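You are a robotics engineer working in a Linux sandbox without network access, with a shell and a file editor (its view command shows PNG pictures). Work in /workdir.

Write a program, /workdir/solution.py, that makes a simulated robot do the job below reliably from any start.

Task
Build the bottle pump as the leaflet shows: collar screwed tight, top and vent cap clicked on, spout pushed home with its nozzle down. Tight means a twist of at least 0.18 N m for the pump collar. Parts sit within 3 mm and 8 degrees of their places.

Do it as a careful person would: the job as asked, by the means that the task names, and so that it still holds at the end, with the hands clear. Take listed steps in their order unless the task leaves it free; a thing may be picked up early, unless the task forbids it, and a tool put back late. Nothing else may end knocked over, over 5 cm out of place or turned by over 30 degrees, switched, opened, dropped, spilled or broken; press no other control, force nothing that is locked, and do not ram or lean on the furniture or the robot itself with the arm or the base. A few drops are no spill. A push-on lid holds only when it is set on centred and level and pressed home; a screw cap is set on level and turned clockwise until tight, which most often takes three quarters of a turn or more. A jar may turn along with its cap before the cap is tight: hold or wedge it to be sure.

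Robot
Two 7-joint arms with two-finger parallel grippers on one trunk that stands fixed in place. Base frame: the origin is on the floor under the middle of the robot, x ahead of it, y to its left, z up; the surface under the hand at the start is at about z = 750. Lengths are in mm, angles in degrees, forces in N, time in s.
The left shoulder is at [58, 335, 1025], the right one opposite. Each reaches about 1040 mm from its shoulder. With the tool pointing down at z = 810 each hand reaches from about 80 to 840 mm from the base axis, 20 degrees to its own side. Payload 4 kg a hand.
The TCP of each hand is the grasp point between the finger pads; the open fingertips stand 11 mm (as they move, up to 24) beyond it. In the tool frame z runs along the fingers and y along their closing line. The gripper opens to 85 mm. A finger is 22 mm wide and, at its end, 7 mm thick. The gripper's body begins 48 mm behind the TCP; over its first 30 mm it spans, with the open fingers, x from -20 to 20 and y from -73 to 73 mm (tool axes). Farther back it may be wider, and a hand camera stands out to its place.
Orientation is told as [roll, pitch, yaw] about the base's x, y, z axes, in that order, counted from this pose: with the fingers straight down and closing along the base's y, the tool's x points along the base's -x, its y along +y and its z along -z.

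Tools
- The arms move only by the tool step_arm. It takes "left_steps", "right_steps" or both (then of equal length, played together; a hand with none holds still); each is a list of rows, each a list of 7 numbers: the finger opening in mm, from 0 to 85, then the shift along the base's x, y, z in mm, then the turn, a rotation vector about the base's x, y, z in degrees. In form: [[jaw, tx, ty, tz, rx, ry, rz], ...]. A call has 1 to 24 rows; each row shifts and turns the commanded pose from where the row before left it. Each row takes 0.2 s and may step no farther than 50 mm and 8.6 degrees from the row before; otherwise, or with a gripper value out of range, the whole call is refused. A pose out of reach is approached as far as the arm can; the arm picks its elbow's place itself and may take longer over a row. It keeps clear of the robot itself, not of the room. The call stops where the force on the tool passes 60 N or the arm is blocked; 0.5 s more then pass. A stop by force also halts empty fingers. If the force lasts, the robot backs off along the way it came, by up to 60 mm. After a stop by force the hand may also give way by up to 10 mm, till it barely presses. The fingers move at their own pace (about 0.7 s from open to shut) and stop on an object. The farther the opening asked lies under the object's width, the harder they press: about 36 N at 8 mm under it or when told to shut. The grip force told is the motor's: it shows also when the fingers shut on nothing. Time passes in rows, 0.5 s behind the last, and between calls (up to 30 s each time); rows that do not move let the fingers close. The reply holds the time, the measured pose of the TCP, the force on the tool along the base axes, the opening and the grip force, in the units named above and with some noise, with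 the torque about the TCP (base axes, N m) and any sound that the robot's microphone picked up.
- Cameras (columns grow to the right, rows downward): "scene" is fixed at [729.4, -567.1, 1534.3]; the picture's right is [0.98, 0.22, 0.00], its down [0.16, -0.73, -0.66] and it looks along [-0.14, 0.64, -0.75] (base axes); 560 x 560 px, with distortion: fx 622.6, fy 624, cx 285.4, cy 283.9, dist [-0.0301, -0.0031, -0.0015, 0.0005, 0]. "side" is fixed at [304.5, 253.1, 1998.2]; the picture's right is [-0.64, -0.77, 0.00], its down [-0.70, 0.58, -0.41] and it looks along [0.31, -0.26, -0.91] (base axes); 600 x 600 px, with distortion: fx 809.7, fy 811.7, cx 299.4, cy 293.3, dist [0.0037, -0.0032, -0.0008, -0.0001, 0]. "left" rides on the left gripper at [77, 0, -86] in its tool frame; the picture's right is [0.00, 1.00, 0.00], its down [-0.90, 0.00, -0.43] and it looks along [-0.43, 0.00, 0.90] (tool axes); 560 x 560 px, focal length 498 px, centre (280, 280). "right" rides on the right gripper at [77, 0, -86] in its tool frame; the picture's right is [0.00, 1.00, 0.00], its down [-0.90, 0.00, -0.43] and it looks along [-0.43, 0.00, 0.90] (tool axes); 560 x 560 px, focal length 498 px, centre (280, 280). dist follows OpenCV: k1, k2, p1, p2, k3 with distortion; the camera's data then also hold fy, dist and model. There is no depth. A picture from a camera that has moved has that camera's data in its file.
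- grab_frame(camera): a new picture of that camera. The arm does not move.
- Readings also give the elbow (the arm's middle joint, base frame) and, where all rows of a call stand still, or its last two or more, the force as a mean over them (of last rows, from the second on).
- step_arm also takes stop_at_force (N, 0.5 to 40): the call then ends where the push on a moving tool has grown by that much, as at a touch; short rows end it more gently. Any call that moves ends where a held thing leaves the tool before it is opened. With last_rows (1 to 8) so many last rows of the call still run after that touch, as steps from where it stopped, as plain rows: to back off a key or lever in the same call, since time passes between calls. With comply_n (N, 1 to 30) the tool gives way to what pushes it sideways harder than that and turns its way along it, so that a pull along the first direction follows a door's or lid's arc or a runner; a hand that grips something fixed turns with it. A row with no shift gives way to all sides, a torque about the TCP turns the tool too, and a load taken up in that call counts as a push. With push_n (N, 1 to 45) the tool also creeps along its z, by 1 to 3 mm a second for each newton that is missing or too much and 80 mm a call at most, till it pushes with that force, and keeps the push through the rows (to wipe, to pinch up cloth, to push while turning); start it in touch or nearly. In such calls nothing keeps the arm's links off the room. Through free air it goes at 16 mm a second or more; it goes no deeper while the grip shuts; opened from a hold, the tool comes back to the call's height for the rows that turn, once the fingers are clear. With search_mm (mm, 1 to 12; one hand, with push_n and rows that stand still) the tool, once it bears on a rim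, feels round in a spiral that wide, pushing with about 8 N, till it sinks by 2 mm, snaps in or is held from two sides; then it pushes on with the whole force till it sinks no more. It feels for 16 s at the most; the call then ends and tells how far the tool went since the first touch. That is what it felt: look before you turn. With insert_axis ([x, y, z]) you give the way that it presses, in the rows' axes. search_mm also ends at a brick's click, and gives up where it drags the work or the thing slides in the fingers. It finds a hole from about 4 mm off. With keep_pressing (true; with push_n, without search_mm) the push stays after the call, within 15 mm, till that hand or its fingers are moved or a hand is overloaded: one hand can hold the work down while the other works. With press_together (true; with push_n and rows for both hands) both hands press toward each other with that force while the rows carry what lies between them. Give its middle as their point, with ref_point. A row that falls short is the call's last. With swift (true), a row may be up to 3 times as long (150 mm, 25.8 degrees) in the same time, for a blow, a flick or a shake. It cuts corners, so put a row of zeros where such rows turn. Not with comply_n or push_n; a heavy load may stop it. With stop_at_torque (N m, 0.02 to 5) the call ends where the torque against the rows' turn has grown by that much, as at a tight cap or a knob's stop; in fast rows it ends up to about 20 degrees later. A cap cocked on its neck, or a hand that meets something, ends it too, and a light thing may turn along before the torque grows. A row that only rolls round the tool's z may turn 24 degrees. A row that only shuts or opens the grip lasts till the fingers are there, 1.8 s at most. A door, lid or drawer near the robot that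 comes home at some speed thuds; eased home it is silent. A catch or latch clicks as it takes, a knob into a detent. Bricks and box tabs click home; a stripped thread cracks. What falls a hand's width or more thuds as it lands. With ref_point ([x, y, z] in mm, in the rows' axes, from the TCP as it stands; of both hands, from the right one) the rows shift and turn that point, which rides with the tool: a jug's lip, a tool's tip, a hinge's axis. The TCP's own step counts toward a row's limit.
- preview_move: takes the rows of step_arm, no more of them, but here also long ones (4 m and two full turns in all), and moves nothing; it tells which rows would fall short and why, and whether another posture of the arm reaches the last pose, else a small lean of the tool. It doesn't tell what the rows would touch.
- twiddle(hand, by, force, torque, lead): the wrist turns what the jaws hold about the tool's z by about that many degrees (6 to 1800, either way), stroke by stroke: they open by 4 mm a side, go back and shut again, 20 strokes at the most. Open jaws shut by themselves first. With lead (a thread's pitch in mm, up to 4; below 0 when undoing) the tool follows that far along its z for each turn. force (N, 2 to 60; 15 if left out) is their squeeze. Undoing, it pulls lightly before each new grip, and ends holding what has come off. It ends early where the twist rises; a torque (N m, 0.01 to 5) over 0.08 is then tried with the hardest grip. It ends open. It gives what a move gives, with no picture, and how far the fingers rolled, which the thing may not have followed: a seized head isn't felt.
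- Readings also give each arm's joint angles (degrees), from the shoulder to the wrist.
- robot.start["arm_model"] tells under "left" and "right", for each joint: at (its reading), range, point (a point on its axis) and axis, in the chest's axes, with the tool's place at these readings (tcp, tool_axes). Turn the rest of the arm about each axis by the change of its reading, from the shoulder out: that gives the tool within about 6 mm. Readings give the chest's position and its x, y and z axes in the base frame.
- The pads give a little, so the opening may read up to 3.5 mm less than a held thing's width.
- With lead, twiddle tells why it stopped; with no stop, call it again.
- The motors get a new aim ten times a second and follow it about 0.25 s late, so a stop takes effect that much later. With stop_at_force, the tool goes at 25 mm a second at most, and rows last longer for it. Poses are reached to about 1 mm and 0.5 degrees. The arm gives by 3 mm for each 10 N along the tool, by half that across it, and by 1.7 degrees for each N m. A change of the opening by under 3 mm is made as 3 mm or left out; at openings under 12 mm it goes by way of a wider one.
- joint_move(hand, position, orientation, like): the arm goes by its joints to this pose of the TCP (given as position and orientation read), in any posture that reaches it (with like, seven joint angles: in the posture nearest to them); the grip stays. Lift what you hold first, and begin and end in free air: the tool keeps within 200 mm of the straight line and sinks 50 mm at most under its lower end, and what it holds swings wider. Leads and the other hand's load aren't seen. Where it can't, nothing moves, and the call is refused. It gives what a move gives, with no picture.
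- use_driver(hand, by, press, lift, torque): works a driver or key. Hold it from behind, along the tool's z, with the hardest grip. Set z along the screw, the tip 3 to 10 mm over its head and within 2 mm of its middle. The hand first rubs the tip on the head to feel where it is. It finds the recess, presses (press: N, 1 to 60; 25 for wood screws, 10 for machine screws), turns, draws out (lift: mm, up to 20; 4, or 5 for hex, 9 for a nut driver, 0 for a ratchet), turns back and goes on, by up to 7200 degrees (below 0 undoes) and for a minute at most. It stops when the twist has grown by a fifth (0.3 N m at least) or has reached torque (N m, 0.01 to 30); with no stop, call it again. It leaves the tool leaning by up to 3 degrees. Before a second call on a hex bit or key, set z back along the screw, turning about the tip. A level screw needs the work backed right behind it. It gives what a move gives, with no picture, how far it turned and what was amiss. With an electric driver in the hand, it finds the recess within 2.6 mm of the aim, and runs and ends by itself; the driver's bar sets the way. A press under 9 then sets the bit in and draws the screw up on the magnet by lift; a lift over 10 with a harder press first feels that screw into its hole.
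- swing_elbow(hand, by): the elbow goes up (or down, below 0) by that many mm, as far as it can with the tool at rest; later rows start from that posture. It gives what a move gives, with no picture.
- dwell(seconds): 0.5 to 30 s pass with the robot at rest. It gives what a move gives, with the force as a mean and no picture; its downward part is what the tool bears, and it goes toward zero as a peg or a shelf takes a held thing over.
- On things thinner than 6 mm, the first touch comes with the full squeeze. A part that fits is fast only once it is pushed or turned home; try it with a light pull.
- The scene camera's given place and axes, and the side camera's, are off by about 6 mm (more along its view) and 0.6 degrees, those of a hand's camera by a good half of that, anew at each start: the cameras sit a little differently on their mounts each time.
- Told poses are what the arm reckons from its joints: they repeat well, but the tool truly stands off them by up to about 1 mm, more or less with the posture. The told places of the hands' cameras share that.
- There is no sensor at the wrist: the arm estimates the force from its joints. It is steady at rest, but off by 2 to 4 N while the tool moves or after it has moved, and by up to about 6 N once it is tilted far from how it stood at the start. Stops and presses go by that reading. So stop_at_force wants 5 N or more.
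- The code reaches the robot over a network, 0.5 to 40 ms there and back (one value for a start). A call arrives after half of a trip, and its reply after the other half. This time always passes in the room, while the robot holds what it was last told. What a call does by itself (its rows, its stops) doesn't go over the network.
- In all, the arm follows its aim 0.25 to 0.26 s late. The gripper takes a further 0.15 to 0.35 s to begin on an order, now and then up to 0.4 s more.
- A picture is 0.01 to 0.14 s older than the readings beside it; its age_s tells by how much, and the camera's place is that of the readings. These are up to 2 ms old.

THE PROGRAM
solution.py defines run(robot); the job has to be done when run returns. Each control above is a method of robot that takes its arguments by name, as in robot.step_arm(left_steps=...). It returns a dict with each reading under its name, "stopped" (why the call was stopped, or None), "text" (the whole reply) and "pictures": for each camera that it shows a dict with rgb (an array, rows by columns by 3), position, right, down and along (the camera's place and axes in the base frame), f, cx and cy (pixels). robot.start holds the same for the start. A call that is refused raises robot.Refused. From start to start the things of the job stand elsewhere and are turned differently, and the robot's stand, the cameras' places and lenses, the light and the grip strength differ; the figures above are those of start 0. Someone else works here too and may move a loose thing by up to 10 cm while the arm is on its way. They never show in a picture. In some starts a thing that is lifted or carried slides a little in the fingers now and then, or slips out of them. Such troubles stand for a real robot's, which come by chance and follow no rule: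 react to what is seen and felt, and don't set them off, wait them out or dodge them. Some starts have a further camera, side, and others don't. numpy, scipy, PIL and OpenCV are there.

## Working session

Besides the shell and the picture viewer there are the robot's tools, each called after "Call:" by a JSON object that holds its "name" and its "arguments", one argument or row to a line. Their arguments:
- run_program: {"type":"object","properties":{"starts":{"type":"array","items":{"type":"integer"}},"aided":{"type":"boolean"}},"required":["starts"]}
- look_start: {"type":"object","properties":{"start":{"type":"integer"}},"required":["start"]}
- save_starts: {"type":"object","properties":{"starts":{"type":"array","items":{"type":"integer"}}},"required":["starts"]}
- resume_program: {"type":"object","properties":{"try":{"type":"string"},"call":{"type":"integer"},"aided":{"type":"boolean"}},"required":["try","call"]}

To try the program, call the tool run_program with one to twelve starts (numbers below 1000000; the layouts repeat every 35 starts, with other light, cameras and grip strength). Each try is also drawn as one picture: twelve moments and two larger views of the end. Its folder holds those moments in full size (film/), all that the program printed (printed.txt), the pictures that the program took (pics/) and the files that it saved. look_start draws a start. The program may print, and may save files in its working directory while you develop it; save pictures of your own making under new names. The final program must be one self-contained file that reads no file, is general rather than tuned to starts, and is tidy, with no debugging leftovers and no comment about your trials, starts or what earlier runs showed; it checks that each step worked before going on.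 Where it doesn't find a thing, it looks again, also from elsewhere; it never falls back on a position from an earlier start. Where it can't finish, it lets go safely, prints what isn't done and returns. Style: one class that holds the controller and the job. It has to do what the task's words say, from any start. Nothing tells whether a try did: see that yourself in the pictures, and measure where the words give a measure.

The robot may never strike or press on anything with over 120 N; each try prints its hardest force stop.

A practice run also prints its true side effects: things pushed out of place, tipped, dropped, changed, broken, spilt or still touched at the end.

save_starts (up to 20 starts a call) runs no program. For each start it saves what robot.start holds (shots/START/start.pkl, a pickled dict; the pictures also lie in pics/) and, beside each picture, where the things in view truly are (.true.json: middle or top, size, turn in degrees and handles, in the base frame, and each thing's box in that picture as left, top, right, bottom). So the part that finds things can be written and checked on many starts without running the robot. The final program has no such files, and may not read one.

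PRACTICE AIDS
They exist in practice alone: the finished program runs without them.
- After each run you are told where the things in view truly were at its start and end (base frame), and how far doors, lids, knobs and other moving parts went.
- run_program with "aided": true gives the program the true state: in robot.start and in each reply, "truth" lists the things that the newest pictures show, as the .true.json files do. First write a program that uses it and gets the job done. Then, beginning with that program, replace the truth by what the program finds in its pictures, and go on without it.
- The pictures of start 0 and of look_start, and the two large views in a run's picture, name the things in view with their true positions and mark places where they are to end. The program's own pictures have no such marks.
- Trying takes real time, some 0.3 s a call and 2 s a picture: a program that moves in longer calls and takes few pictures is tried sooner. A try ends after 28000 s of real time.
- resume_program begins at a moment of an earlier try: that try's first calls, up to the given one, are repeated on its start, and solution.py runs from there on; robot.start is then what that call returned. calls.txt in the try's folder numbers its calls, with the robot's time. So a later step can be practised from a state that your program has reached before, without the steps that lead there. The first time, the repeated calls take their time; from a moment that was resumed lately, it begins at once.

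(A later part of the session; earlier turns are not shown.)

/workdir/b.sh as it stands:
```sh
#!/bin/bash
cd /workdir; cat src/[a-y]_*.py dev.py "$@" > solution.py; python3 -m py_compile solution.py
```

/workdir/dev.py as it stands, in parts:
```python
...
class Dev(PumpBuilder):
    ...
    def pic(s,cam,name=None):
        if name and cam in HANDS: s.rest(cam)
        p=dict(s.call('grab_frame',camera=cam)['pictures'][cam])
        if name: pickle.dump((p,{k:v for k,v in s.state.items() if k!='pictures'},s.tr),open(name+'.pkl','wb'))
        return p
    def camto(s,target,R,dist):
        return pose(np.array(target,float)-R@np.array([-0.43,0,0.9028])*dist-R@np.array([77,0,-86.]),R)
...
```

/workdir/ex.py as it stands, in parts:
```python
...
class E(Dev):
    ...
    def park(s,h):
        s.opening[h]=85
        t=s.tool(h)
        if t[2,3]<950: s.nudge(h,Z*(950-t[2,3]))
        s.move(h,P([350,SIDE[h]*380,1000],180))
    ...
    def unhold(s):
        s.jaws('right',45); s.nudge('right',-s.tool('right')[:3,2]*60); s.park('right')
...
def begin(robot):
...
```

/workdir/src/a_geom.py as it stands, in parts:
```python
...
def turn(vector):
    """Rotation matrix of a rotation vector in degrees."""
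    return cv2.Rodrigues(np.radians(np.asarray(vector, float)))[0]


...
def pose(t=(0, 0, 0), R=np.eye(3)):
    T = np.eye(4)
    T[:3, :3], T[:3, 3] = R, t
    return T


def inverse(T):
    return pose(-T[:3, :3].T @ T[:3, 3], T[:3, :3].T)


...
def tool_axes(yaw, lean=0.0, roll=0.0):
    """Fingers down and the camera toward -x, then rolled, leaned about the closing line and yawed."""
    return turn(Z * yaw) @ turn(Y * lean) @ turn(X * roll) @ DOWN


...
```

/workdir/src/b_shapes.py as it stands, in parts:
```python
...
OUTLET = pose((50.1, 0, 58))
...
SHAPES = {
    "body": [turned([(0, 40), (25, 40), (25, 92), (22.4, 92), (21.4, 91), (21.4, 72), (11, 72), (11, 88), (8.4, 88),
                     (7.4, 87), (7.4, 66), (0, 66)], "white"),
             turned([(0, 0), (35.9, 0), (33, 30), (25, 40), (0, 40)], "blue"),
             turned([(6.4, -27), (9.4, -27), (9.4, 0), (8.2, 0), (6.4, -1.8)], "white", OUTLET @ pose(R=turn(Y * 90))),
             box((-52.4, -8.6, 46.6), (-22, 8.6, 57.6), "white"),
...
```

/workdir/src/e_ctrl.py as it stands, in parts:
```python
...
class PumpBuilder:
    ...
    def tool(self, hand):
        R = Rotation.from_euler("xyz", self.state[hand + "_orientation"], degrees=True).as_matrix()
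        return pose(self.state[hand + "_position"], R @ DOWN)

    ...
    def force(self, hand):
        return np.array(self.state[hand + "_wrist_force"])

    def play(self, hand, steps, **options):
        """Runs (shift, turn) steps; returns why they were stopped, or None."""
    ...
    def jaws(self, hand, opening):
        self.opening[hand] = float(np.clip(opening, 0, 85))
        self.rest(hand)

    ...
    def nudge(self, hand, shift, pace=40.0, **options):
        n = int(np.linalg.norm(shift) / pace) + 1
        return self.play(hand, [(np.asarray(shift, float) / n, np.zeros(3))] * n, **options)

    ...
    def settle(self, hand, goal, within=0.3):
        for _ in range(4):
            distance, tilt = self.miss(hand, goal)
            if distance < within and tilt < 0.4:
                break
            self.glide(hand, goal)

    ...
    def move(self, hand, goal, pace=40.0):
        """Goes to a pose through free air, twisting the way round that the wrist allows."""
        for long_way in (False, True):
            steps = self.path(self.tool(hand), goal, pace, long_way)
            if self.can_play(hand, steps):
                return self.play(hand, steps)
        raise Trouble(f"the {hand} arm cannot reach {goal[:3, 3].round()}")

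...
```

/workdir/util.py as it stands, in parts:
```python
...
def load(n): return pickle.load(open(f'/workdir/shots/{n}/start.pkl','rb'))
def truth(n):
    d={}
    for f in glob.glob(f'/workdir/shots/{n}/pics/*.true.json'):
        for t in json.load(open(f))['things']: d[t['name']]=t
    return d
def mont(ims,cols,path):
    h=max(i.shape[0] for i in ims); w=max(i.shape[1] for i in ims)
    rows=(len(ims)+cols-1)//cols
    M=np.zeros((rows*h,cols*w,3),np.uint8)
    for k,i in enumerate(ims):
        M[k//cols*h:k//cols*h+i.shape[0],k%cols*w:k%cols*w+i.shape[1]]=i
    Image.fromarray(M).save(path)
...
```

Call:
{"name": "resume_program", "arguments": {
  "try": "runs/019_start1",
  "call": 598,
  "aided": true
}}

```text
start 1: the program ran to its end; ended at 680 s after 53 calls; force stops 0; side effects: pump body is still touched; pump spout is still touched; picture: runs/020_start1/film.png
truly, at the start (base frame, mm): pump body middle [512.0, 103.0, 801.0], turned 173.0 degrees; pump valve middle [531.0, 298.0, 771.0], turned 5.0 degrees; pump spring middle [675.0, 125.0, 775.0], turned 82.0 degrees; spring cap middle [573.0, 222.0, 763.0], turned -107.0 degrees; pump bellows middle [680.0, 61.0, 784.0], turned -152.0 degrees; pump spout middle [658.0, 220.0, 781.0], turned -90.0 degrees; vent cap middle [584.0, 293.0, 764.0], turned -133.0 degrees; pump collar middle [636.0, -99.0, 764.0], turned 97.0 degrees; pump top middle [560.0, -53.0, 767.0], turned 99.0 degrees; pump kit tray middle [588.0, 60.0, 773.0], turned -90.0 degrees; pump leaflet middle [830.0, 182.0, 883.0], turned -90.0 degrees
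truly, at the end (base frame, mm): pump body middle [405.0, -7.0, 796.0], turned 82.0 degrees; pump bellows middle [405.0, -4.0, 863.0], turned -112.0 degrees; pump spout middle [417.0, 74.0, 795.0], turned 82.0 degrees; vent cap middle [399.0, -49.0, 817.0], turned 119.0 degrees; pump collar middle [405.0, -5.0, 840.0], turned 102.0 degrees; pump top middle [405.0, -4.0, 897.0], turned 114.0 degrees; pump kit tray middle [588.0, 60.0, 773.0], turned -90.0 degrees; pump leaflet middle [830.0, 182.0, 883.0], turned -90.0 degrees
t_top_z': [774.0, 821.0]}
regrip 648.9 [-19.02   0.45   0.01] [ 0.2 -0.1 -0.1] [-1.3  0.4 -0.3] [ 0.7  1.5 -1.8] 11.6
roll 649.9 [-18.98  -0.25  -0.17] [-15.3  -0.2   0. ] [-2.4  1.5  0.1] [ 2.   0.9 -1.7] 11.6
roll 651.0 [-18.7    0.26  -0.06] [-29.7   0.    0.2] [-1.9  0.4  0.8] [ 1.8  0.9 -2.3] 11.6
roll 652.4 [-19.22   0.27   0.01] [-45.   -0.   -0.3] [-2.7  1.  -0.3] [ 1.8  1.4 -2.1] 11.6
{'name': 'pump spout', 'centre': [418.0, 85.0, 795.0], 'size': [110.0, 18.0, 43.0], 'yaw': 81.0, 'tilt': 4, 'foot_top_z': [772.0, 818.0]}
home 654.5 [-20.3    0.1   -0.07] [-45.1  -0.1  -0.2] [-2.   0.6  0.1] [ 2.   1.3 -2.1] 11.6
home 655.8 [-21.22   0.17  -0.07] [-45.1  -0.1  -0.2] [-1.9  0.6  0.2] [ 1.8  1.3 -2.2] 11.6
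home 657.1 [-22.27   0.44  -0.17] [-45.1  -0.1  -0.2] [-1.9  0.2  0.5] [ 1.8  1.3 -2.1] 11.6
home 658.4 [-23.06   0.33  -0.47] [-45.1  -0.1  -0.2] [-2.3  0.3  0.5] [ 1.9  1.4 -2.2] 11.6
home 659.8 [-24.1    0.59  -0.37] [-45.1  -0.1  -0.2] [-2.1  0.3  0.2] [ 1.8  1.5 -2.1] 11.6
home 661.1 [-24.92  -0.12  -0.17] [-45.1  -0.1  -0.2] [-1.6  1.   0.4] [ 1.4  0.9 -2.1] 11.6
home 662.4 [-25.35   0.12  -0.27] [-45.1  -0.1  -0.2] [0.7 1.1 0.7] [ 0.3  1.  -2.3] 11.6
home 663.7 [-26.03   0.12  -0.28] [-45.1  -0.2  -0.1] [1.2 0.9 0.6] [-0.8  0.9 -2.4] 11.6
home 665.0 [-26.42  -0.01  -0.29] [-45.   -0.2  -0.1] [2.4 1.4 1. ] [-1.6  1.  -2.4] 11.6
home 666.3 [-26.56  -0.26  -0.38] [-45.1  -0.4   0. ] [3.  0.6 0.6] [-2.3  1.1 -2.3] 11.6
home 667.7 [-26.72  -0.57  -0.4 ] [-45.   -0.4   0. ] [3.3 1.5 0.8] [-2.6  1.  -2.2] 11.6
home 669.0 [-27.2   -0.73  -0.5 ] [-45.   -0.4   0. ] [4.4 1.5 1. ] [-3.4  0.8 -2.1] 11.6
home 670.3 [-27.69  -0.9   -0.49] [-45.   -0.4   0.2] [5.9 1.6 0.6] [-4.9  1.1 -2. ] 11.6
home 671.6 [-27.69  -0.9   -0.49] [-45.   -0.4   0.2] [5.8 1.6 0.6] [-5.  1. -2.] 11.6
home 672.9 [-28.21  -1.28  -0.3 ] [-45.   -0.5   0.3] [7.1 1.7 1. ] [-6.   1.  -1.9] 11.6
home 674.3 [-28.66  -1.65  -0.4 ] [-45.   -0.6   0.4] [8.6 1.6 1.3] [-7.2  0.9 -1.8] 11.6
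home 675.6 [-28.84  -1.78  -0.4 ] [-45.   -0.6   0.5] [9.  1.8 1.4] [-7.5  1.  -1.7] 11.6
home 676.9 [-29.41  -1.86  -0.5 ] [-45.   -0.7   0.5] [10.1  1.6  1.7] [-8.4  1.1 -1.6] 11.6
home 678.2 [-29.9   -1.93  -0.4 ] [-45.   -0.7   0.5] [11.3  1.3  2. ] [-9.6  1.1 -1.7] 11.6
home 679.5 [-30.08  -1.95  -0.6 ] [-45.   -0.8   0.5] [11.8  1.4  2.1] [-10.    1.2  -1.7] 11.6
{'name': 'pump spout', 'centre': [417.0, 74.0, 795.0], 'size': [110.0, 18.0, 43.0], 'yaw': 82.0, 'tilt': 3, 'foot_top_z': [772.0, 817.0]}
```

```bash
cd /workdir; head -22 runs/020_start1/printed.txt | cut -c1-170;  tail -1 runs/020_start1/calls.txt
```

```text
near 627.5 [ 2.83 -0.21  0.07] [44.9  0.   0.3] [-0.5 -0.1 -2. ] [ 1.3  1.6 -1.8] 12.0
[28.3, 63.4, 12.9, 61.1, -19.6, 101.4, -96.4]
in 629.5 [0.76 0.12 0.17] [44.9  0.   0.3] [-0.2 -0.  -1.8] [ 1.1  1.6 -1.7] 12.0
in 630.9 [-1.19 -0.35  0.17] [44.9  0.   0.3] [-0.1 -0.2 -1.3] [ 1.1  1.5 -1.7] 12.0
in 632.2 [-2.7  -0.65  0.67] [44.9  0.1  0.4] [ 2.  -1.  -0.1] [-0.6  2.1 -2. ] 12.0
in 633.5 [-3.28 -0.73  0.77] [44.9  0.1  0.2] [ 3.4 -0.7  1.2] [-1.7  2.4 -2.1] 12.0
in 634.8 [-7.12 -1.04  0.78] [44.9  0.3  0.3] [-0.  -1.9  1.7] [-0.4  1.9 -1.7] 12.0
in 636.1 [-8.74 -1.04  0.9 ] [45.   0.3  0.3] [ 1.2 -2.   2. ] [-0.5  1.9 -1.8] 12.0
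in 637.4 [-10.12  -1.23   0.8 ] [45.   0.3  0.3] [ 1.2 -2.1  2.3] [-0.4  1.9 -1.9] 12.0
in 638.8 [-12.34  -1.02   1.  ] [45.   0.2  0.2] [ 0.7 -2.5  2.1] [-0.4  1.9 -2. ] 12.0
in 640.1 [-14.66  -1.03   1.  ] [45.   0.2  0.2] [ 1.  -2.8  1.7] [-0.5  1.9 -1.9] 12.0
in 641.4 [-16.17  -1.04   1.  ] [45.   0.2  0.2] [ 0.9 -2.9  2.2] [-0.4  1.8 -1.9] 12.0
in 642.7 [-18.13  -0.7    1.  ] [45.   0.2  0.2] [ 0.7 -2.1  2.3] [-0.5  1.9 -1.9] 12.0
{'name': 'pump spout', 'centre': [406.0, 87.0, 799.0], 'size': [110.0, 18.0, 43.0], 'yaw': 83.0, 'tilt': 45, 'foot_top_z': [777.0, 821.0]}
{'name': 'pump spout', 'centre': [407.0, 86.0, 797.0], 'size': [110.0, 18.0, 43.0], 'yaw': 83.0, 'tilt': 42, 'foot_top_z': [774.0, 821.0]}
regrip 648.9 [-19.02   0.45   0.01] [ 0.2 -0.1 -0.1] [-1.3  0.4 -0.3] [ 0.7  1.5 -1.8] 11.6
roll 649.9 [-18.98  -0.25  -0.17] [-15.3  -0.2   0. ] [-2.4  1.5  0.1] [ 2.   0.9 -1.7] 11.6
roll 651.0 [-18.7    0.26  -0.06] [-29.7   0.    0.2] [-1.9  0.4  0.8] [ 1.8  0.9 -2.3] 11.6
roll 652.4 [-19.22   0.27   0.01] [-45.   -0.   -0.3] [-2.7  1.  -0.3] [ 1.8  1.4 -2.1] 11.6
{'name': 'pump spout', 'centre': [418.0, 85.0, 795.0], 'size': [110.0, 18.0, 43.0], 'yaw': 81.0, 'tilt': 4, 'foot_top_z': [772.0, 818.0]}
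home 654.5 [-20.3    0.1   -0.07] [-45.1  -0.1  -0.2] [-2.   0.6  0.1] [ 2.   1.3 -2.1] 11.6
home 655.8 [-21.22   0.17  -0.07] [-45.1  -0.1  -0.2] [-1.9  0.6  0.2] [ 1.8  1.3 -2.2] 11.6
651 679.5 s grab_frame
```

```bash
cd /workdir; cat > e12.py <<'E'
def run(robot):
    s=begin(robot); s.opening['right']=0; s.opening['left']=3; h='left'; S=SHAPES['spout']
    s.B=pose([403.8,0,750.1],turn(Z*82.3)); ax=s.B[:3,0]
    H=pose([-58.3,-.2,16.2],turn(Y*0.5)@np.diag([1.,-1,-1]))
    def rep(tag):
        l=s.state; t=inverse(s.B@OUTLET)@s.tool(h)@H
        print(tag,l['time_s'],t[:3,3].round(2),(s.force(h)@s.B[:3,:3]).round(1),(s.force('right')@s.B[:3,:3]).round(1),l['right_position'])
    for k in range(14):
        st=s.play(h,[(-ax*2,Z*0)]+[(Z*0,Z*0)]*3); rep('home')
        if abs(s.force(h)@ax)>30 or 'heard' in s.state: break
    s.pic('scene'); print(s.tr['pump spout'],s.tr['pump body'])
    s.nudge(h,ax*8,2); rep('back'); s.jaws(h,30); s.nudge(h,Z*50); s.pic(h,'home'); s.unhold(); s.pic('scene'); print(s.tr['pump spout'],s.tr['pump body'])
E
./b.sh ex.py e12.py
```

```text
(no output)
```

Call:
{"name": "resume_program", "arguments": {
  "try": "runs/020_start1",
  "call": 651,
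  "aided": true
}}

```text
start 1: the program ran to its end; ended at 711 s after 26 calls; force stops 0; side effects: none; picture: runs/021_start1/film.png
truly, at the start (base frame, mm): pump body middle [512.0, 103.0, 801.0], turned 173.0 degrees; pump valve middle [531.0, 298.0, 771.0], turned 5.0 degrees; pump spring middle [675.0, 125.0, 775.0], turned 82.0 degrees; spring cap middle [573.0, 222.0, 763.0], turned -107.0 degrees; pump bellows middle [680.0, 61.0, 784.0], turned -152.0 degrees; pump spout middle [658.0, 220.0, 781.0], turned -90.0 degrees; vent cap middle [584.0, 293.0, 764.0], turned -133.0 degrees; pump collar middle [636.0, -99.0, 764.0], turned 97.0 degrees; pump top middle [560.0, -53.0, 767.0], turned 99.0 degrees; pump kit tray middle [588.0, 60.0, 773.0], turned -90.0 degrees; pump leaflet middle [830.0, 182.0, 883.0], turned -90.0 degrees
truly, at the end (base frame, mm): pump body middle [404.0, 1.0, 796.0], turned 83.0 degrees; pump bellows middle [404.0, 4.0, 863.0], turned -112.0 degrees; pump spout middle [414.0, 82.0, 794.0], turned 83.0 degrees; vent cap middle [398.0, -41.0, 817.0], turned 119.0 degrees; pump collar middle [404.0, 3.0, 840.0], turned 103.0 degrees; pump top middle [404.0, 3.0, 897.0], turned 115.0 degrees; pump kit tray middle [588.0, 60.0, 773.0], turned -90.0 degrees; pump leaflet middle [830.0, 182.0, 883.0], turned -90.0 degrees
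home 680.9 [-30.83  -2.17  -0.6 ] [13.2  1.2  2.6] [-11.7   1.3  -1.8] [397.2, -61.0, 807.9]
home 682.2 [-31.19  -2.32  -0.7 ] [14.8  0.9  2.8] [-13.1   1.5  -1.7] [397.4, -61.7, 808.0]
home 683.5 [-31.96  -2.45  -0.48] [16.7  0.4  2.9] [-15.    1.5  -1.8] [397.3, -62.4, 808.0]
home 684.8 [-32.81  -2.67  -0.79] [18.6  0.1  3.1] [-16.6   1.7  -1.7] [397.4, -63.0, 808.1]
home 686.2 [-33.35  -2.35  -0.49] [19.7 -0.1  3.1] [-18.1   1.8  -1.5] [397.3, -63.5, 808.2]
home 687.5 [-34.44  -3.    -0.89] [21.9 -0.6  3.2] [-20.5   1.8  -1.1] [397.7, -64.9, 808.0]
home 688.8 [-35.08  -3.2   -0.89] [24.  -0.5  3.7] [-22.2   1.9  -0.7] [397.6, -65.5, 807.8]
home 690.1 [-35.71  -3.57  -1.31] [25.   0.8  4.4] [-23.2   2.   -0.6] [397.6, -66.0, 807.8]
home 691.4 [-36.15  -3.76  -1.39] [26.4 -0.4  4.5] [-23.9   2.1  -0.4] [397.8, -66.2, 808.0]
home 692.8 [-37.43  -4.35  -1.69] [27.7 -0.6  5.3] [-25.6   2.3   0. ] [397.7, -66.8, 808.0]
home 694.1 [-38.35  -4.7   -1.78] [28.9 -0.7  4.8] [-26.4   2.4   0.1] [397.7, -67.0, 808.0]
home 695.4 [-40.56  -4.8   -1.98] [29.3 -1.3  4.9] [-26.9   2.4   0.2] [397.7, -67.2, 808.0]
home 696.7 [-41.95  -4.98  -1.98] [29.3 -1.1  5.1] [-27.2   2.6   0.3] [397.7, -67.3, 808.0]
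home 698.0 [-43.75  -5.03  -2.28] [29.5 -1.6  4.5] [-27.4   2.6   0.3] [397.6, -67.5, 808.0]
{'name': 'pump spout', 'centre': [417.0, 67.0, 794.0], 'size': [110.0, 18.0, 43.0], 'yaw': 82.0, 'tilt': 1, 'foot_top_z': [772.0, 817.0]} {'name': 'pump body', 'centre': [405.0, -14.0, 796.0], 'size': [103.0, 72.0, 92.0], 'yaw': 82.0, 'tilt': 0, 'foot_top_z': [750.0, 842.0]}
back 699.6 [-41.95  -4.24  -1.99] [21.3 -2.2  1.5] [-23.2   2.7  -0.2] [397.4, -65.7, 808.2]
{'name': 'pump spout', 'centre': [414.0, 82.0, 794.0], 'size': [110.0, 18.0, 43.0], 'yaw': 83.0, 'tilt': 2, 'foot_top_z': [770.0, 817.0]} {'name': 'pump body', 'centre': [404.0, 1.0, 796.0], 'size': [103.0, 72.0, 92.0], 'yaw': 83.0, 'tilt': 0, 'foot_top_z': [750.0, 842.0]}
```

```bash
cd /workdir; cat > e13.py <<'E'
def run(robot):
    s=begin(robot); s.opening['right']=0; s.opening['left']=0; h='left'; S=SHAPES['spout']
    s.B=pose([403.8,0,750.1],turn(Z*82.3)); ax=s.B[:3,0]
    H=pose([-58.3,.4,15.0],turn(Y*1.0)@np.diag([1.,-1,-1]))
    goal=lambda d,roll: s.B@OUTLET@pose([d,0,0],turn(X*roll))@inverse(H)
    def rep(tag):
        l=s.state; t=inverse(s.B@OUTLET)@s.tool(h)@H
        print(tag,l['time_s'],t[:3,3].round(2),(s.force(h)@s.B[:3,:3]).round(1),(s.force('right')@s.B[:3,:3]).round(1),l['left_gripper_force'])
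    s.settle(h,goal(3,0)); rep('near')
    s.nudge(h,-ax*24,2,stop_at_force=8); rep('in')
    for k in range(18):
        st=s.play(h,[(-ax*2.5,Z*0)]+[(Z*0,Z*0)]*3); rep('home')
        if abs(s.force(h)@ax)>35 or 'heard' in s.state: break
    s.pic('scene'); print(s.tr['pump spout'],s.tr['pump body'])
    for k in range(20):
        st=s.play(h,[(ax*4,Z*0)]+[(Z*0,Z*0)]*3); rep('pull')
        if s.force(h)@ax<-6 or (inverse(s.B@OUTLET)@s.tool(h)@H)[0,3]>-15: break
    s.pic('scene'); print(s.tr['pump spout'],s.tr['pump body'])
E
./b.sh ex.py e13.py
```

```text
(no output)
```

Call:
{"name": "resume_program", "arguments": {
  "try": "runs/019_start1",
  "call": 598,
  "aided": true
}}

```text
start 1: the program ran to its end; ended at 662 s after 32 calls; force stops 0; side effects: pump body is still touched; pump spout is still touched; picture: runs/022_start1/film.png
truly, at the start (base frame, mm): pump body middle [512.0, 103.0, 801.0], turned 173.0 degrees; pump valve middle [531.0, 298.0, 771.0], turned 5.0 degrees; pump spring middle [675.0, 125.0, 775.0], turned 82.0 degrees; spring cap middle [573.0, 222.0, 763.0], turned -107.0 degrees; pump bellows middle [680.0, 61.0, 784.0], turned -152.0 degrees; pump spout middle [658.0, 220.0, 781.0], turned -90.0 degrees; vent cap middle [584.0, 293.0, 764.0], turned -133.0 degrees; pump collar middle [636.0, -99.0, 764.0], turned 97.0 degrees; pump top middle [560.0, -53.0, 767.0], turned 99.0 degrees; pump kit tray middle [588.0, 60.0, 773.0], turned -90.0 degrees; pump leaflet middle [830.0, 182.0, 883.0], turned -90.0 degrees
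truly, at the end (base frame, mm): pump body middle [403.0, -2.0, 796.0], turned 82.0 degrees; pump bellows middle [404.0, 1.0, 863.0], turned -112.0 degrees; pump spout middle [414.0, 79.0, 793.0], turned 82.0 degrees; vent cap middle [398.0, -44.0, 817.0], turned 119.0 degrees; pump collar middle [404.0, 0.0, 840.0], turned 103.0 degrees; pump top middle [404.0, 1.0, 897.0], turned 115.0 degrees; pump kit tray middle [588.0, 60.0, 773.0], turned -90.0 degrees; pump leaflet middle [830.0, 182.0, 883.0], turned -90.0 degrees
e force on the tool changed by as much as was asked; the c
in 629.0 [-2.18 -0.09  0.42] [-1.6 -0.9 -1.1] [-0.2  1.4 -1.9] 32.0
home 630.3 [-3.28 -0.24  0.22] [ 2.  -0.4  1.3] [-2.   1.6 -1.9] 31.7
home 631.6 [-4.63 -0.53  0.91] [ 3.5 -0.7  2.1] [-3.7  1.8 -1.9] 31.9
home 632.9 [-5.83 -0.89  1.22] [ 5.7 -0.7  3.6] [-5.6  2.1 -1.9] 32.1
home 634.2 [-7.37 -1.2   1.11] [ 8.3 -0.6  4. ] [-8.   2.3 -1.7] 31.4
home 635.6 [-8.36 -1.24  0.71] [ 9.6 -0.3  4.3] [-9.5  2.2 -1.5] 31.8
home 636.9 [-18.    -0.31   0.72] [0.1 0.6 1.2] [ 0.2  1.7 -1.9] 31.8
home 638.2 [-19.83  -0.25   0.72] [0.5 0.8 0.6] [ 0.2  1.7 -1.9] 31.7
home 639.5 [-23.15  -0.3    0.82] [-0.   0.3  0.6] [-0.   1.7 -1.9] 31.6
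home 640.8 [-24.95  -0.24   0.52] [-0.2 -0.8  0.8] [-0.   1.6 -1.9] 31.5
home 642.1 [-26.6   -0.06   1.02] [ 0.4 -1.   1. ] [-0.5  1.7 -1.9] 31.8
home 643.5 [-27.37  -0.07   0.81] [ 2.4 -1.2  1.6] [-2.1  1.9 -1.8] 31.6
home 644.8 [-28.69  -0.63   0.81] [ 5.3 -1.   2.4] [-4.3  2.1 -1.8] 32.1
home 646.1 [-29.78  -1.19   0.71] [ 8.  -0.7  3.1] [-7.   2.3 -1.6] 32.1
home 647.4 [-30.57  -1.42   0.71] [10.2 -0.6  4.9] [-8.7  2.5 -1.4] 32.0
home 648.8 [-31.79  -1.6    0.3 ] [12.6 -0.8  3.7] [-11.2   2.7  -1.1] 31.3
home 650.1 [-32.8   -2.32   0.3 ] [15.1  0.4  6. ] [-13.1   2.4  -1. ] 32.2
home 651.4 [-33.59  -2.46  -0.  ] [18.  -0.5  6.7] [-15.4   2.5  -0.6] 32.3
home 652.7 [-34.13  -2.61   0.1 ] [20.8 -0.3  7.1] [-17.1   2.5  -0.4] 32.0
{'name': 'pump spout', 'centre': [415.0, 69.0, 794.0], 'size': [110.0, 18.0, 43.0], 'yaw': 83.0, 'tilt': 2, 'foot_top_z': [771.0, 817.0]} {'name': 'pump body', 'centre': [404.0, -11.0, 796.0], 'size': [103.0, 72.0, 92.0], 'yaw': 82.0, 'tilt': 0, 'foot_top_z': [750.0, 842.0]}
pull 654.0 [-33.99  -2.61   0.1 ] [15.6 -0.2  5.8] [-16.4   2.5   0.3] 31.8
pull 655.4 [-32.74  -2.23   0.1 ] [ 9.7 -1.2  3.2] [-13.    2.5  -0.3] 31.4
pull 656.7 [-30.78  -1.55   0.31] [ 5.8 -0.9  2.9] [-8.4  1.9 -0.9] 31.7
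pull 658.0 [-29.26  -0.94   0.51] [ 2.8 -0.9  3.5] [-5.3  1.9 -1.3] 31.7
pull 659.3 [-27.54  -0.39   0.31] [-1.  -0.5  2.6] [-1.1  1.6 -1.5] 31.5
pull 660.6 [-25.95  -0.07   0.41] [-4.7 -0.1  1.5] [ 3.5  1.5 -1.6] 31.8
pull 662.0 [-24.5    0.2    0.32] [-8.6 -0.3  0.7] [ 6.9  1.4 -1.6] 31.9
{'name': 'pump spout', 'centre': [414.0, 79.0, 793.0], 'size': [110.0, 18.0, 43.0], 'yaw': 82.0, 'tilt': 3, 'foot_top_z': [769.0, 818.0]} {'name': 'pump body', 'centre': [403.0, -2.0, 796.0], 'size': [103.0, 72.0, 92.0], 'yaw': 82.0, 'tilt': 0, 'foot_top_z': [750.0, 842.0]}
```

```bash
cd /workdir; tail -1 runs/022_start1/calls.txt; python3 - <<'E'
s=open('e13.py').read()
s=s[:s.index("    s.settle(h,goal(3,0))")]
s+='''
    pos=lambda: (inverse(s.B@OUTLET)@s.tool(h)@H)[0,3]
    for k in range(12):
        st=s.play(h,[(ax*4,Z*0)]+[(Z*0,Z*0)]*3); rep('pull')
        if s.force(h)@ax>-3 and k>0 or s.force(h)@ax<-26: break
    s.pic('scene'); print(s.tr['pump spout'],s.tr['pump body'])
'''
open('e14.py','w').write(s)
E
./b.sh ex.py e14.py
```

```text
630 662.0 s grab_frame
```

Call:
{"name": "resume_program", "arguments": {
  "try": "runs/022_start1",
  "call": 630,
  "aided": true
}}

```text
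start 1: the program ran to its end; ended at 666 s after 4 calls; force stops 0; side effects: pump body is still touched; pump spout is still touched; picture: runs/023_start1/film.png
truly, at the start (base frame, mm): pump body middle [512.0, 103.0, 801.0], turned 173.0 degrees; pump valve middle [531.0, 298.0, 771.0], turned 5.0 degrees; pump spring middle [675.0, 125.0, 775.0], turned 82.0 degrees; spring cap middle [573.0, 222.0, 763.0], turned -107.0 degrees; pump bellows middle [680.0, 61.0, 784.0], turned -152.0 degrees; pump spout middle [658.0, 220.0, 781.0], turned -90.0 degrees; vent cap middle [584.0, 293.0, 764.0], turned -133.0 degrees; pump collar middle [636.0, -99.0, 764.0], turned 97.0 degrees; pump top middle [560.0, -53.0, 767.0], turned 99.0 degrees; pump kit tray middle [588.0, 60.0, 773.0], turned -90.0 degrees; pump leaflet middle [830.0, 182.0, 883.0], turned -90.0 degrees
truly, at the end (base frame, mm): pump body middle [404.0, -4.0, 796.0], turned 82.0 degrees; pump bellows middle [404.0, -1.0, 863.0], turned -112.0 degrees; pump spout middle [417.0, 96.0, 792.0], turned 82.0 degrees; vent cap middle [398.0, -46.0, 817.0], turned 119.0 degrees; pump collar middle [404.0, -2.0, 840.0], turned 103.0 degrees; pump top middle [404.0, -2.0, 897.0], turned 114.0 degrees; pump kit tray middle [588.0, 60.0, 773.0], turned -90.0 degrees; pump leaflet middle [830.0, 182.0, 883.0], turned -90.0 degrees
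pull 663.3 [-22.54   0.37   0.52] [-12.7  -0.2  -0.2] [11.2  1.1 -2.1] 31.7
pull 664.6 [-18.54   0.61   0.42] [-12.1  -0.   -0.1] [12.5  1.  -2.5] 31.9
pull 666.0 [-7.36 -0.29 -0.49] [-2.7  1.  -1.6] [ 2.3  1.9 -2.6] 32.3
{'name': 'pump spout', 'centre': [417.0, 96.0, 792.0], 'size': [110.0, 18.0, 43.0], 'yaw': 82.0, 'tilt': 3, 'foot_top_z': [768.0, 817.0]} {'name': 'pump body', 'centre': [404.0, -4.0, 796.0], 'size': [103.0, 72.0, 92.0], 'yaw': 82.0, 'tilt': 0, 'foot_top_z': [750.0, 842.0]}
```

```bash
cd /workdir; tail -1 runs/023_start1/calls.txt; python3 - <<'E'
s=open('e13.py').read()
s=s[:s.index("    s.settle(h,goal(3,0))")]
s+='''
    pos=lambda: (inverse(s.B@OUTLET)@s.tool(h)@H)[0,3]
    F=lambda: -s.force('right')@ax
    s.nudge(h,-ax*12,2); rep('in')
    for f in (3,6,9,12,15,18,22):
        for k in range(25):
            s.play(h,[(-ax*(1.5 if F()>f-3 else 3),Z*0)]+[(Z*0,Z*0)]*2)
            if F()>f: break
        rep('push %d'%f); s.pic('scene'); print('   ',s.tr['pump spout']['centre'],s.tr['pump spout']['tilt'],s.tr['pump body']['centre'])
        for k in range(25):
            s.play(h,[(ax*4,Z*0)]+[(Z*0,Z*0)]*2)
            if F()<-6 or pos()>-19: break
        rep('  pull')
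        if F()<-6: break
    s.nudge(h,-ax*5); s.jaws(h,30); s.pic('scene'); print(s.tr['pump spout'])
'''
open('e14.py','w').write(s)
E
./b.sh ex.py e14.py
```

```text
634 666.0 s grab_frame
```

Call:
{"name": "resume_program", "arguments": {
  "try": "runs/023_start1",
  "call": 634,
  "aided": true
}}

```text
start 1: the program ran to its end; ended at 679 s after 13 calls; force stops 0; side effects: pump body is still touched; picture: runs/024_start1/film.png
truly, at the start (base frame, mm): pump body middle [512.0, 103.0, 801.0], turned 173.0 degrees; pump valve middle [531.0, 298.0, 771.0], turned 5.0 degrees; pump spring middle [675.0, 125.0, 775.0], turned 82.0 degrees; spring cap middle [573.0, 222.0, 763.0], turned -107.0 degrees; pump bellows middle [680.0, 61.0, 784.0], turned -152.0 degrees; pump spout middle [658.0, 220.0, 781.0], turned -90.0 degrees; vent cap middle [584.0, 293.0, 764.0], turned -133.0 degrees; pump collar middle [636.0, -99.0, 764.0], turned 97.0 degrees; pump top middle [560.0, -53.0, 767.0], turned 99.0 degrees; pump kit tray middle [588.0, 60.0, 773.0], turned -90.0 degrees; pump leaflet middle [830.0, 182.0, 883.0], turned -90.0 degrees
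truly, at the end (base frame, mm): pump body middle [404.0, -4.0, 796.0], turned 82.0 degrees; pump bellows middle [404.0, -2.0, 863.0], turned -112.0 degrees; pump spout middle [415.0, 79.0, 794.0], turned 82.0 degrees; vent cap middle [398.0, -46.0, 817.0], turned 119.0 degrees; pump collar middle [404.0, -2.0, 840.0], turned 103.0 degrees; pump top middle [404.0, -2.0, 897.0], turned 114.0 degrees; pump kit tray middle [588.0, 60.0, 773.0], turned -90.0 degrees; pump leaflet middle [830.0, 182.0, 883.0], turned -90.0 degrees
in 667.9 [-19.6   -0.03  -0.19] [-1.1 -0.2 -1.6] [ 1.4  2.  -2.5] 31.3
push 3 673.5 [-26.55  -0.67  -0.09] [5.4 0.1 1.5] [-3.2  1.9 -2.3] 31.6
    [414.0, 77.0, 793.0] 3 [404.0, -5.0, 796.0]
  pull 676.9 [-22.65   0.34  -0.09] [-6.9 -0.9 -1.6] [ 7.5  2.3 -1.2] 31.5
{'name': 'pump spout', 'centre': [415.0, 79.0, 794.0], 'size': [110.0, 18.0, 43.0], 'yaw': 82.0, 'tilt': 2, 'foot_top_z': [770.0, 817.0]}
```

```bash
cd /workdir; python3 - <<'E'
from util import *
ims=[]
for n in range(24):
    s=load(n); p=s['pictures']['left']['rgb']
    ims.append(cv2.resize(np.asarray(s['pictures']['scene']['rgb'])[100:500,120:520],(266,266),interpolation=cv2.INTER_AREA))
mont(ims,6,'v/a.png')
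for n in range(25):
    t=truth(n); a=t['pump kit tray']; b=t.get('pump leaflet')
    if b: 
        y=np.radians(a['yaw']+90); d=np.array(b['centre'])-a['centre']
        print(n,a['yaw'],b['yaw'],b['size'],b['tilt'],b['foot_top_z'],round(d[0]*np.cos(y)+d[1]*np.sin(y)),round(-d[0]*np.sin(y)+d[1]*np.cos(y)),a['foot_top_z'], sorted(set(t)-{'pump kit tray','pump leaflet','pump body','pump valve','pump spring','spring cap','pump bellows','pump spout','vent cap','pump collar','pump top'}))
E
```

```text
1 -90.0 -90.0 [420.0, 193.0, 265.0] 0 [750.0, 1015.0] 242 122 [750.0, 796.0] []Traceback (most recent call last):
  File "<stdin>", line 8, in <module>
KeyError: 'pump kit tray'
```

View /workdir/v/a.png

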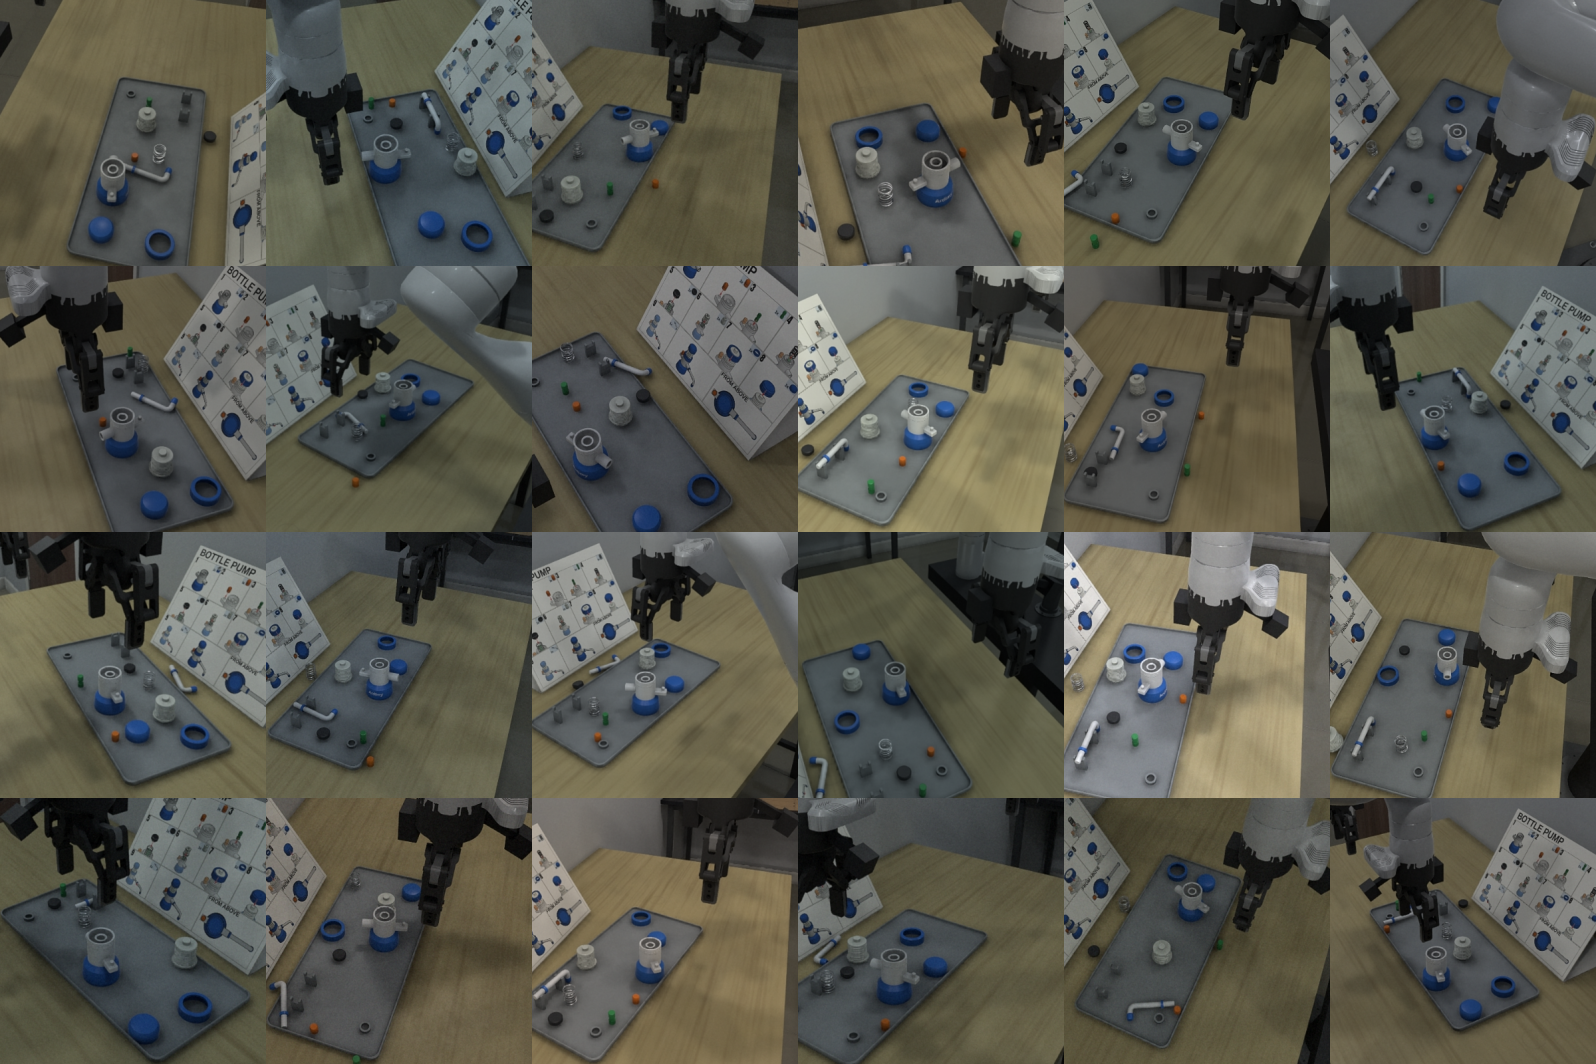

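```bash
cd /workdir; python3 - <<'E'
from util import *
names=['pump body','vent cap','pump valve','pump spring','spring cap','pump bellows','pump collar','pump top','pump spout']
for n in range(25):
    t=truth(n); a=t.get('pump kit tray'); b=t.get('pump leaflet')
    s=f'{n:2d} '
    if a and b: 
        y=np.radians(a['yaw']+90); d=np.array(b['centre'])-a['centre']
        s+=f"tray {a['yaw']:.0f} leaf {b['yaw']:.0f} {b['size'][1]:.0f} d {d[0]*np.cos(y)+d[1]*np.sin(y):.0f} {-d[0]*np.sin(y)+d[1]*np.cos(y):.0f} "
    if b:
        y=np.radians(b['yaw']+90); e=np.array([np.cos(y),np.sin(y),0])
        s+=' gap to leaflet '+' '.join(f"{k[-6:]}:{(np.array(b['centre'])-t[k]['centre'])@e-96.5:.0f}" for k in names if k in t and (np.array(b['centre'])-t[k]['centre'])@e-96.5<70)
    P=[(k,np.array(t[k]['centre'][:2]),t[k]['size'][0]/2 if k!='pump body' else 36) for k in names[:-1] if k in t]
    g=sorted((np.linalg.norm(p[1]-q[1])-p[2]-q[2],p[0][-6:],q[0][-6:]) for i,p in enumerate(P) for q in P[:i])[:2]
    print(s,'| gaps',[(round(x[0]),x[1],x[2]) for x in g],'missing',[k for k in names if k not in t])
E
```

```text
 0  | gaps [(33, 'spring', 'nt cap'), (34, 'mp top', 'p body')] missing []
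 1 tray -90 leaf -90 193 d 242 122  gap to leaflet spring:58 ellows:54 | gaps [(25, 'ellows', 'spring'), (34, 'mp top', 'collar')] missing []
 2  | gaps [(38, 'ellows', 'ng cap'), (54, 'ellows', ' valve')] missing []
 3  | gaps [(34, 'collar', 'ellows'), (43, 'spring', 'p body')] missing []
 4  | gaps [(43, 'collar', 'ellows'), (50, ' valve', 'nt cap')] missing []
 5  | gaps [(31, 'ng cap', ' valve'), (59, 'ellows', 'p body')] missing []
 6  | gaps [(32, 'nt cap', 'p body'), (40, 'ng cap', 'spring')] missing []
 7  | gaps [(28, 'ellows', 'ng cap'), (33, ' valve', 'p body')] missing []
 8  | gaps [(28, 'ellows', 'ng cap'), (35, ' valve', 'nt cap')] missing []
 9  | gaps [(45, 'nt cap', 'p body'), (47, 'mp top', 'spring')] missing []
10  | gaps [(35, 'collar', 'ellows'), (43, 'mp top', 'ellows')] missing []
11  | gaps [(39, 'ellows', 'ng cap'), (48, 'nt cap', 'p body')] missing []
12  | gaps [(14, 'mp top', 'nt cap'), (31, 'mp top', 'ellows')] missing []
13  | gaps [(44, ' valve', 'nt cap'), (47, 'mp top', 'p body')] missing []
14  | gaps [(31, 'spring', ' valve'), (31, 'collar', 'ellows')] missing []
15  | gaps [(34, 'ng cap', 'spring'), (34, 'ng cap', ' valve')] missing []
16  | gaps [(33, 'collar', 'ellows'), (35, 'nt cap', 'p body')] missing []
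17  | gaps [(37, 'spring', ' valve'), (54, 'collar', 'ng cap')] missing []
18  | gaps [(27, 'ng cap', ' valve'), (48, 'mp top', 'collar')] missing []
19  | gaps [(32, 'ellows', 'p body'), (35, 'collar', 'ng cap')] missing []
20  | gaps [(32, 'ng cap', 'spring'), (53, 'nt cap', 'p body')] missing []
21  | gaps [(25, 'ellows', 'ng cap'), (29, 'ng cap', 'spring')] missing []
22  | gaps [(34, 'mp top', 'collar'), (36, 'mp top', 'p body')] missing []
23  | gaps [(50, 'ellows', 'spring'), (55, 'ellows', 'p body')] missing []
24  | gaps [(43, 'collar', 'ellows'), (55, 'spring', 'nt cap')] missing []
```

```bash
cd /workdir; cat > e15.py <<'E'
def run(robot):
    s=E(robot)
    s.park('right')
    for k,y in enumerate((400,240,80,-80)):
        s.move('left',s.camto([630,y,750],tool_axes(90,25.5),450)); s.pic('left','survey%d'%k)
    s.pic('scene','scene')
E
./b.sh ex.py e15.py; sed -i 's/    tr={}/    def __init__(s,robot):\n        super().__init__(robot); s.tr={k["name"]:k for k in robot.start.get("truth") or []}/' dev.py; ./b.sh ex.py e15.py
```

```text
(no output)
```

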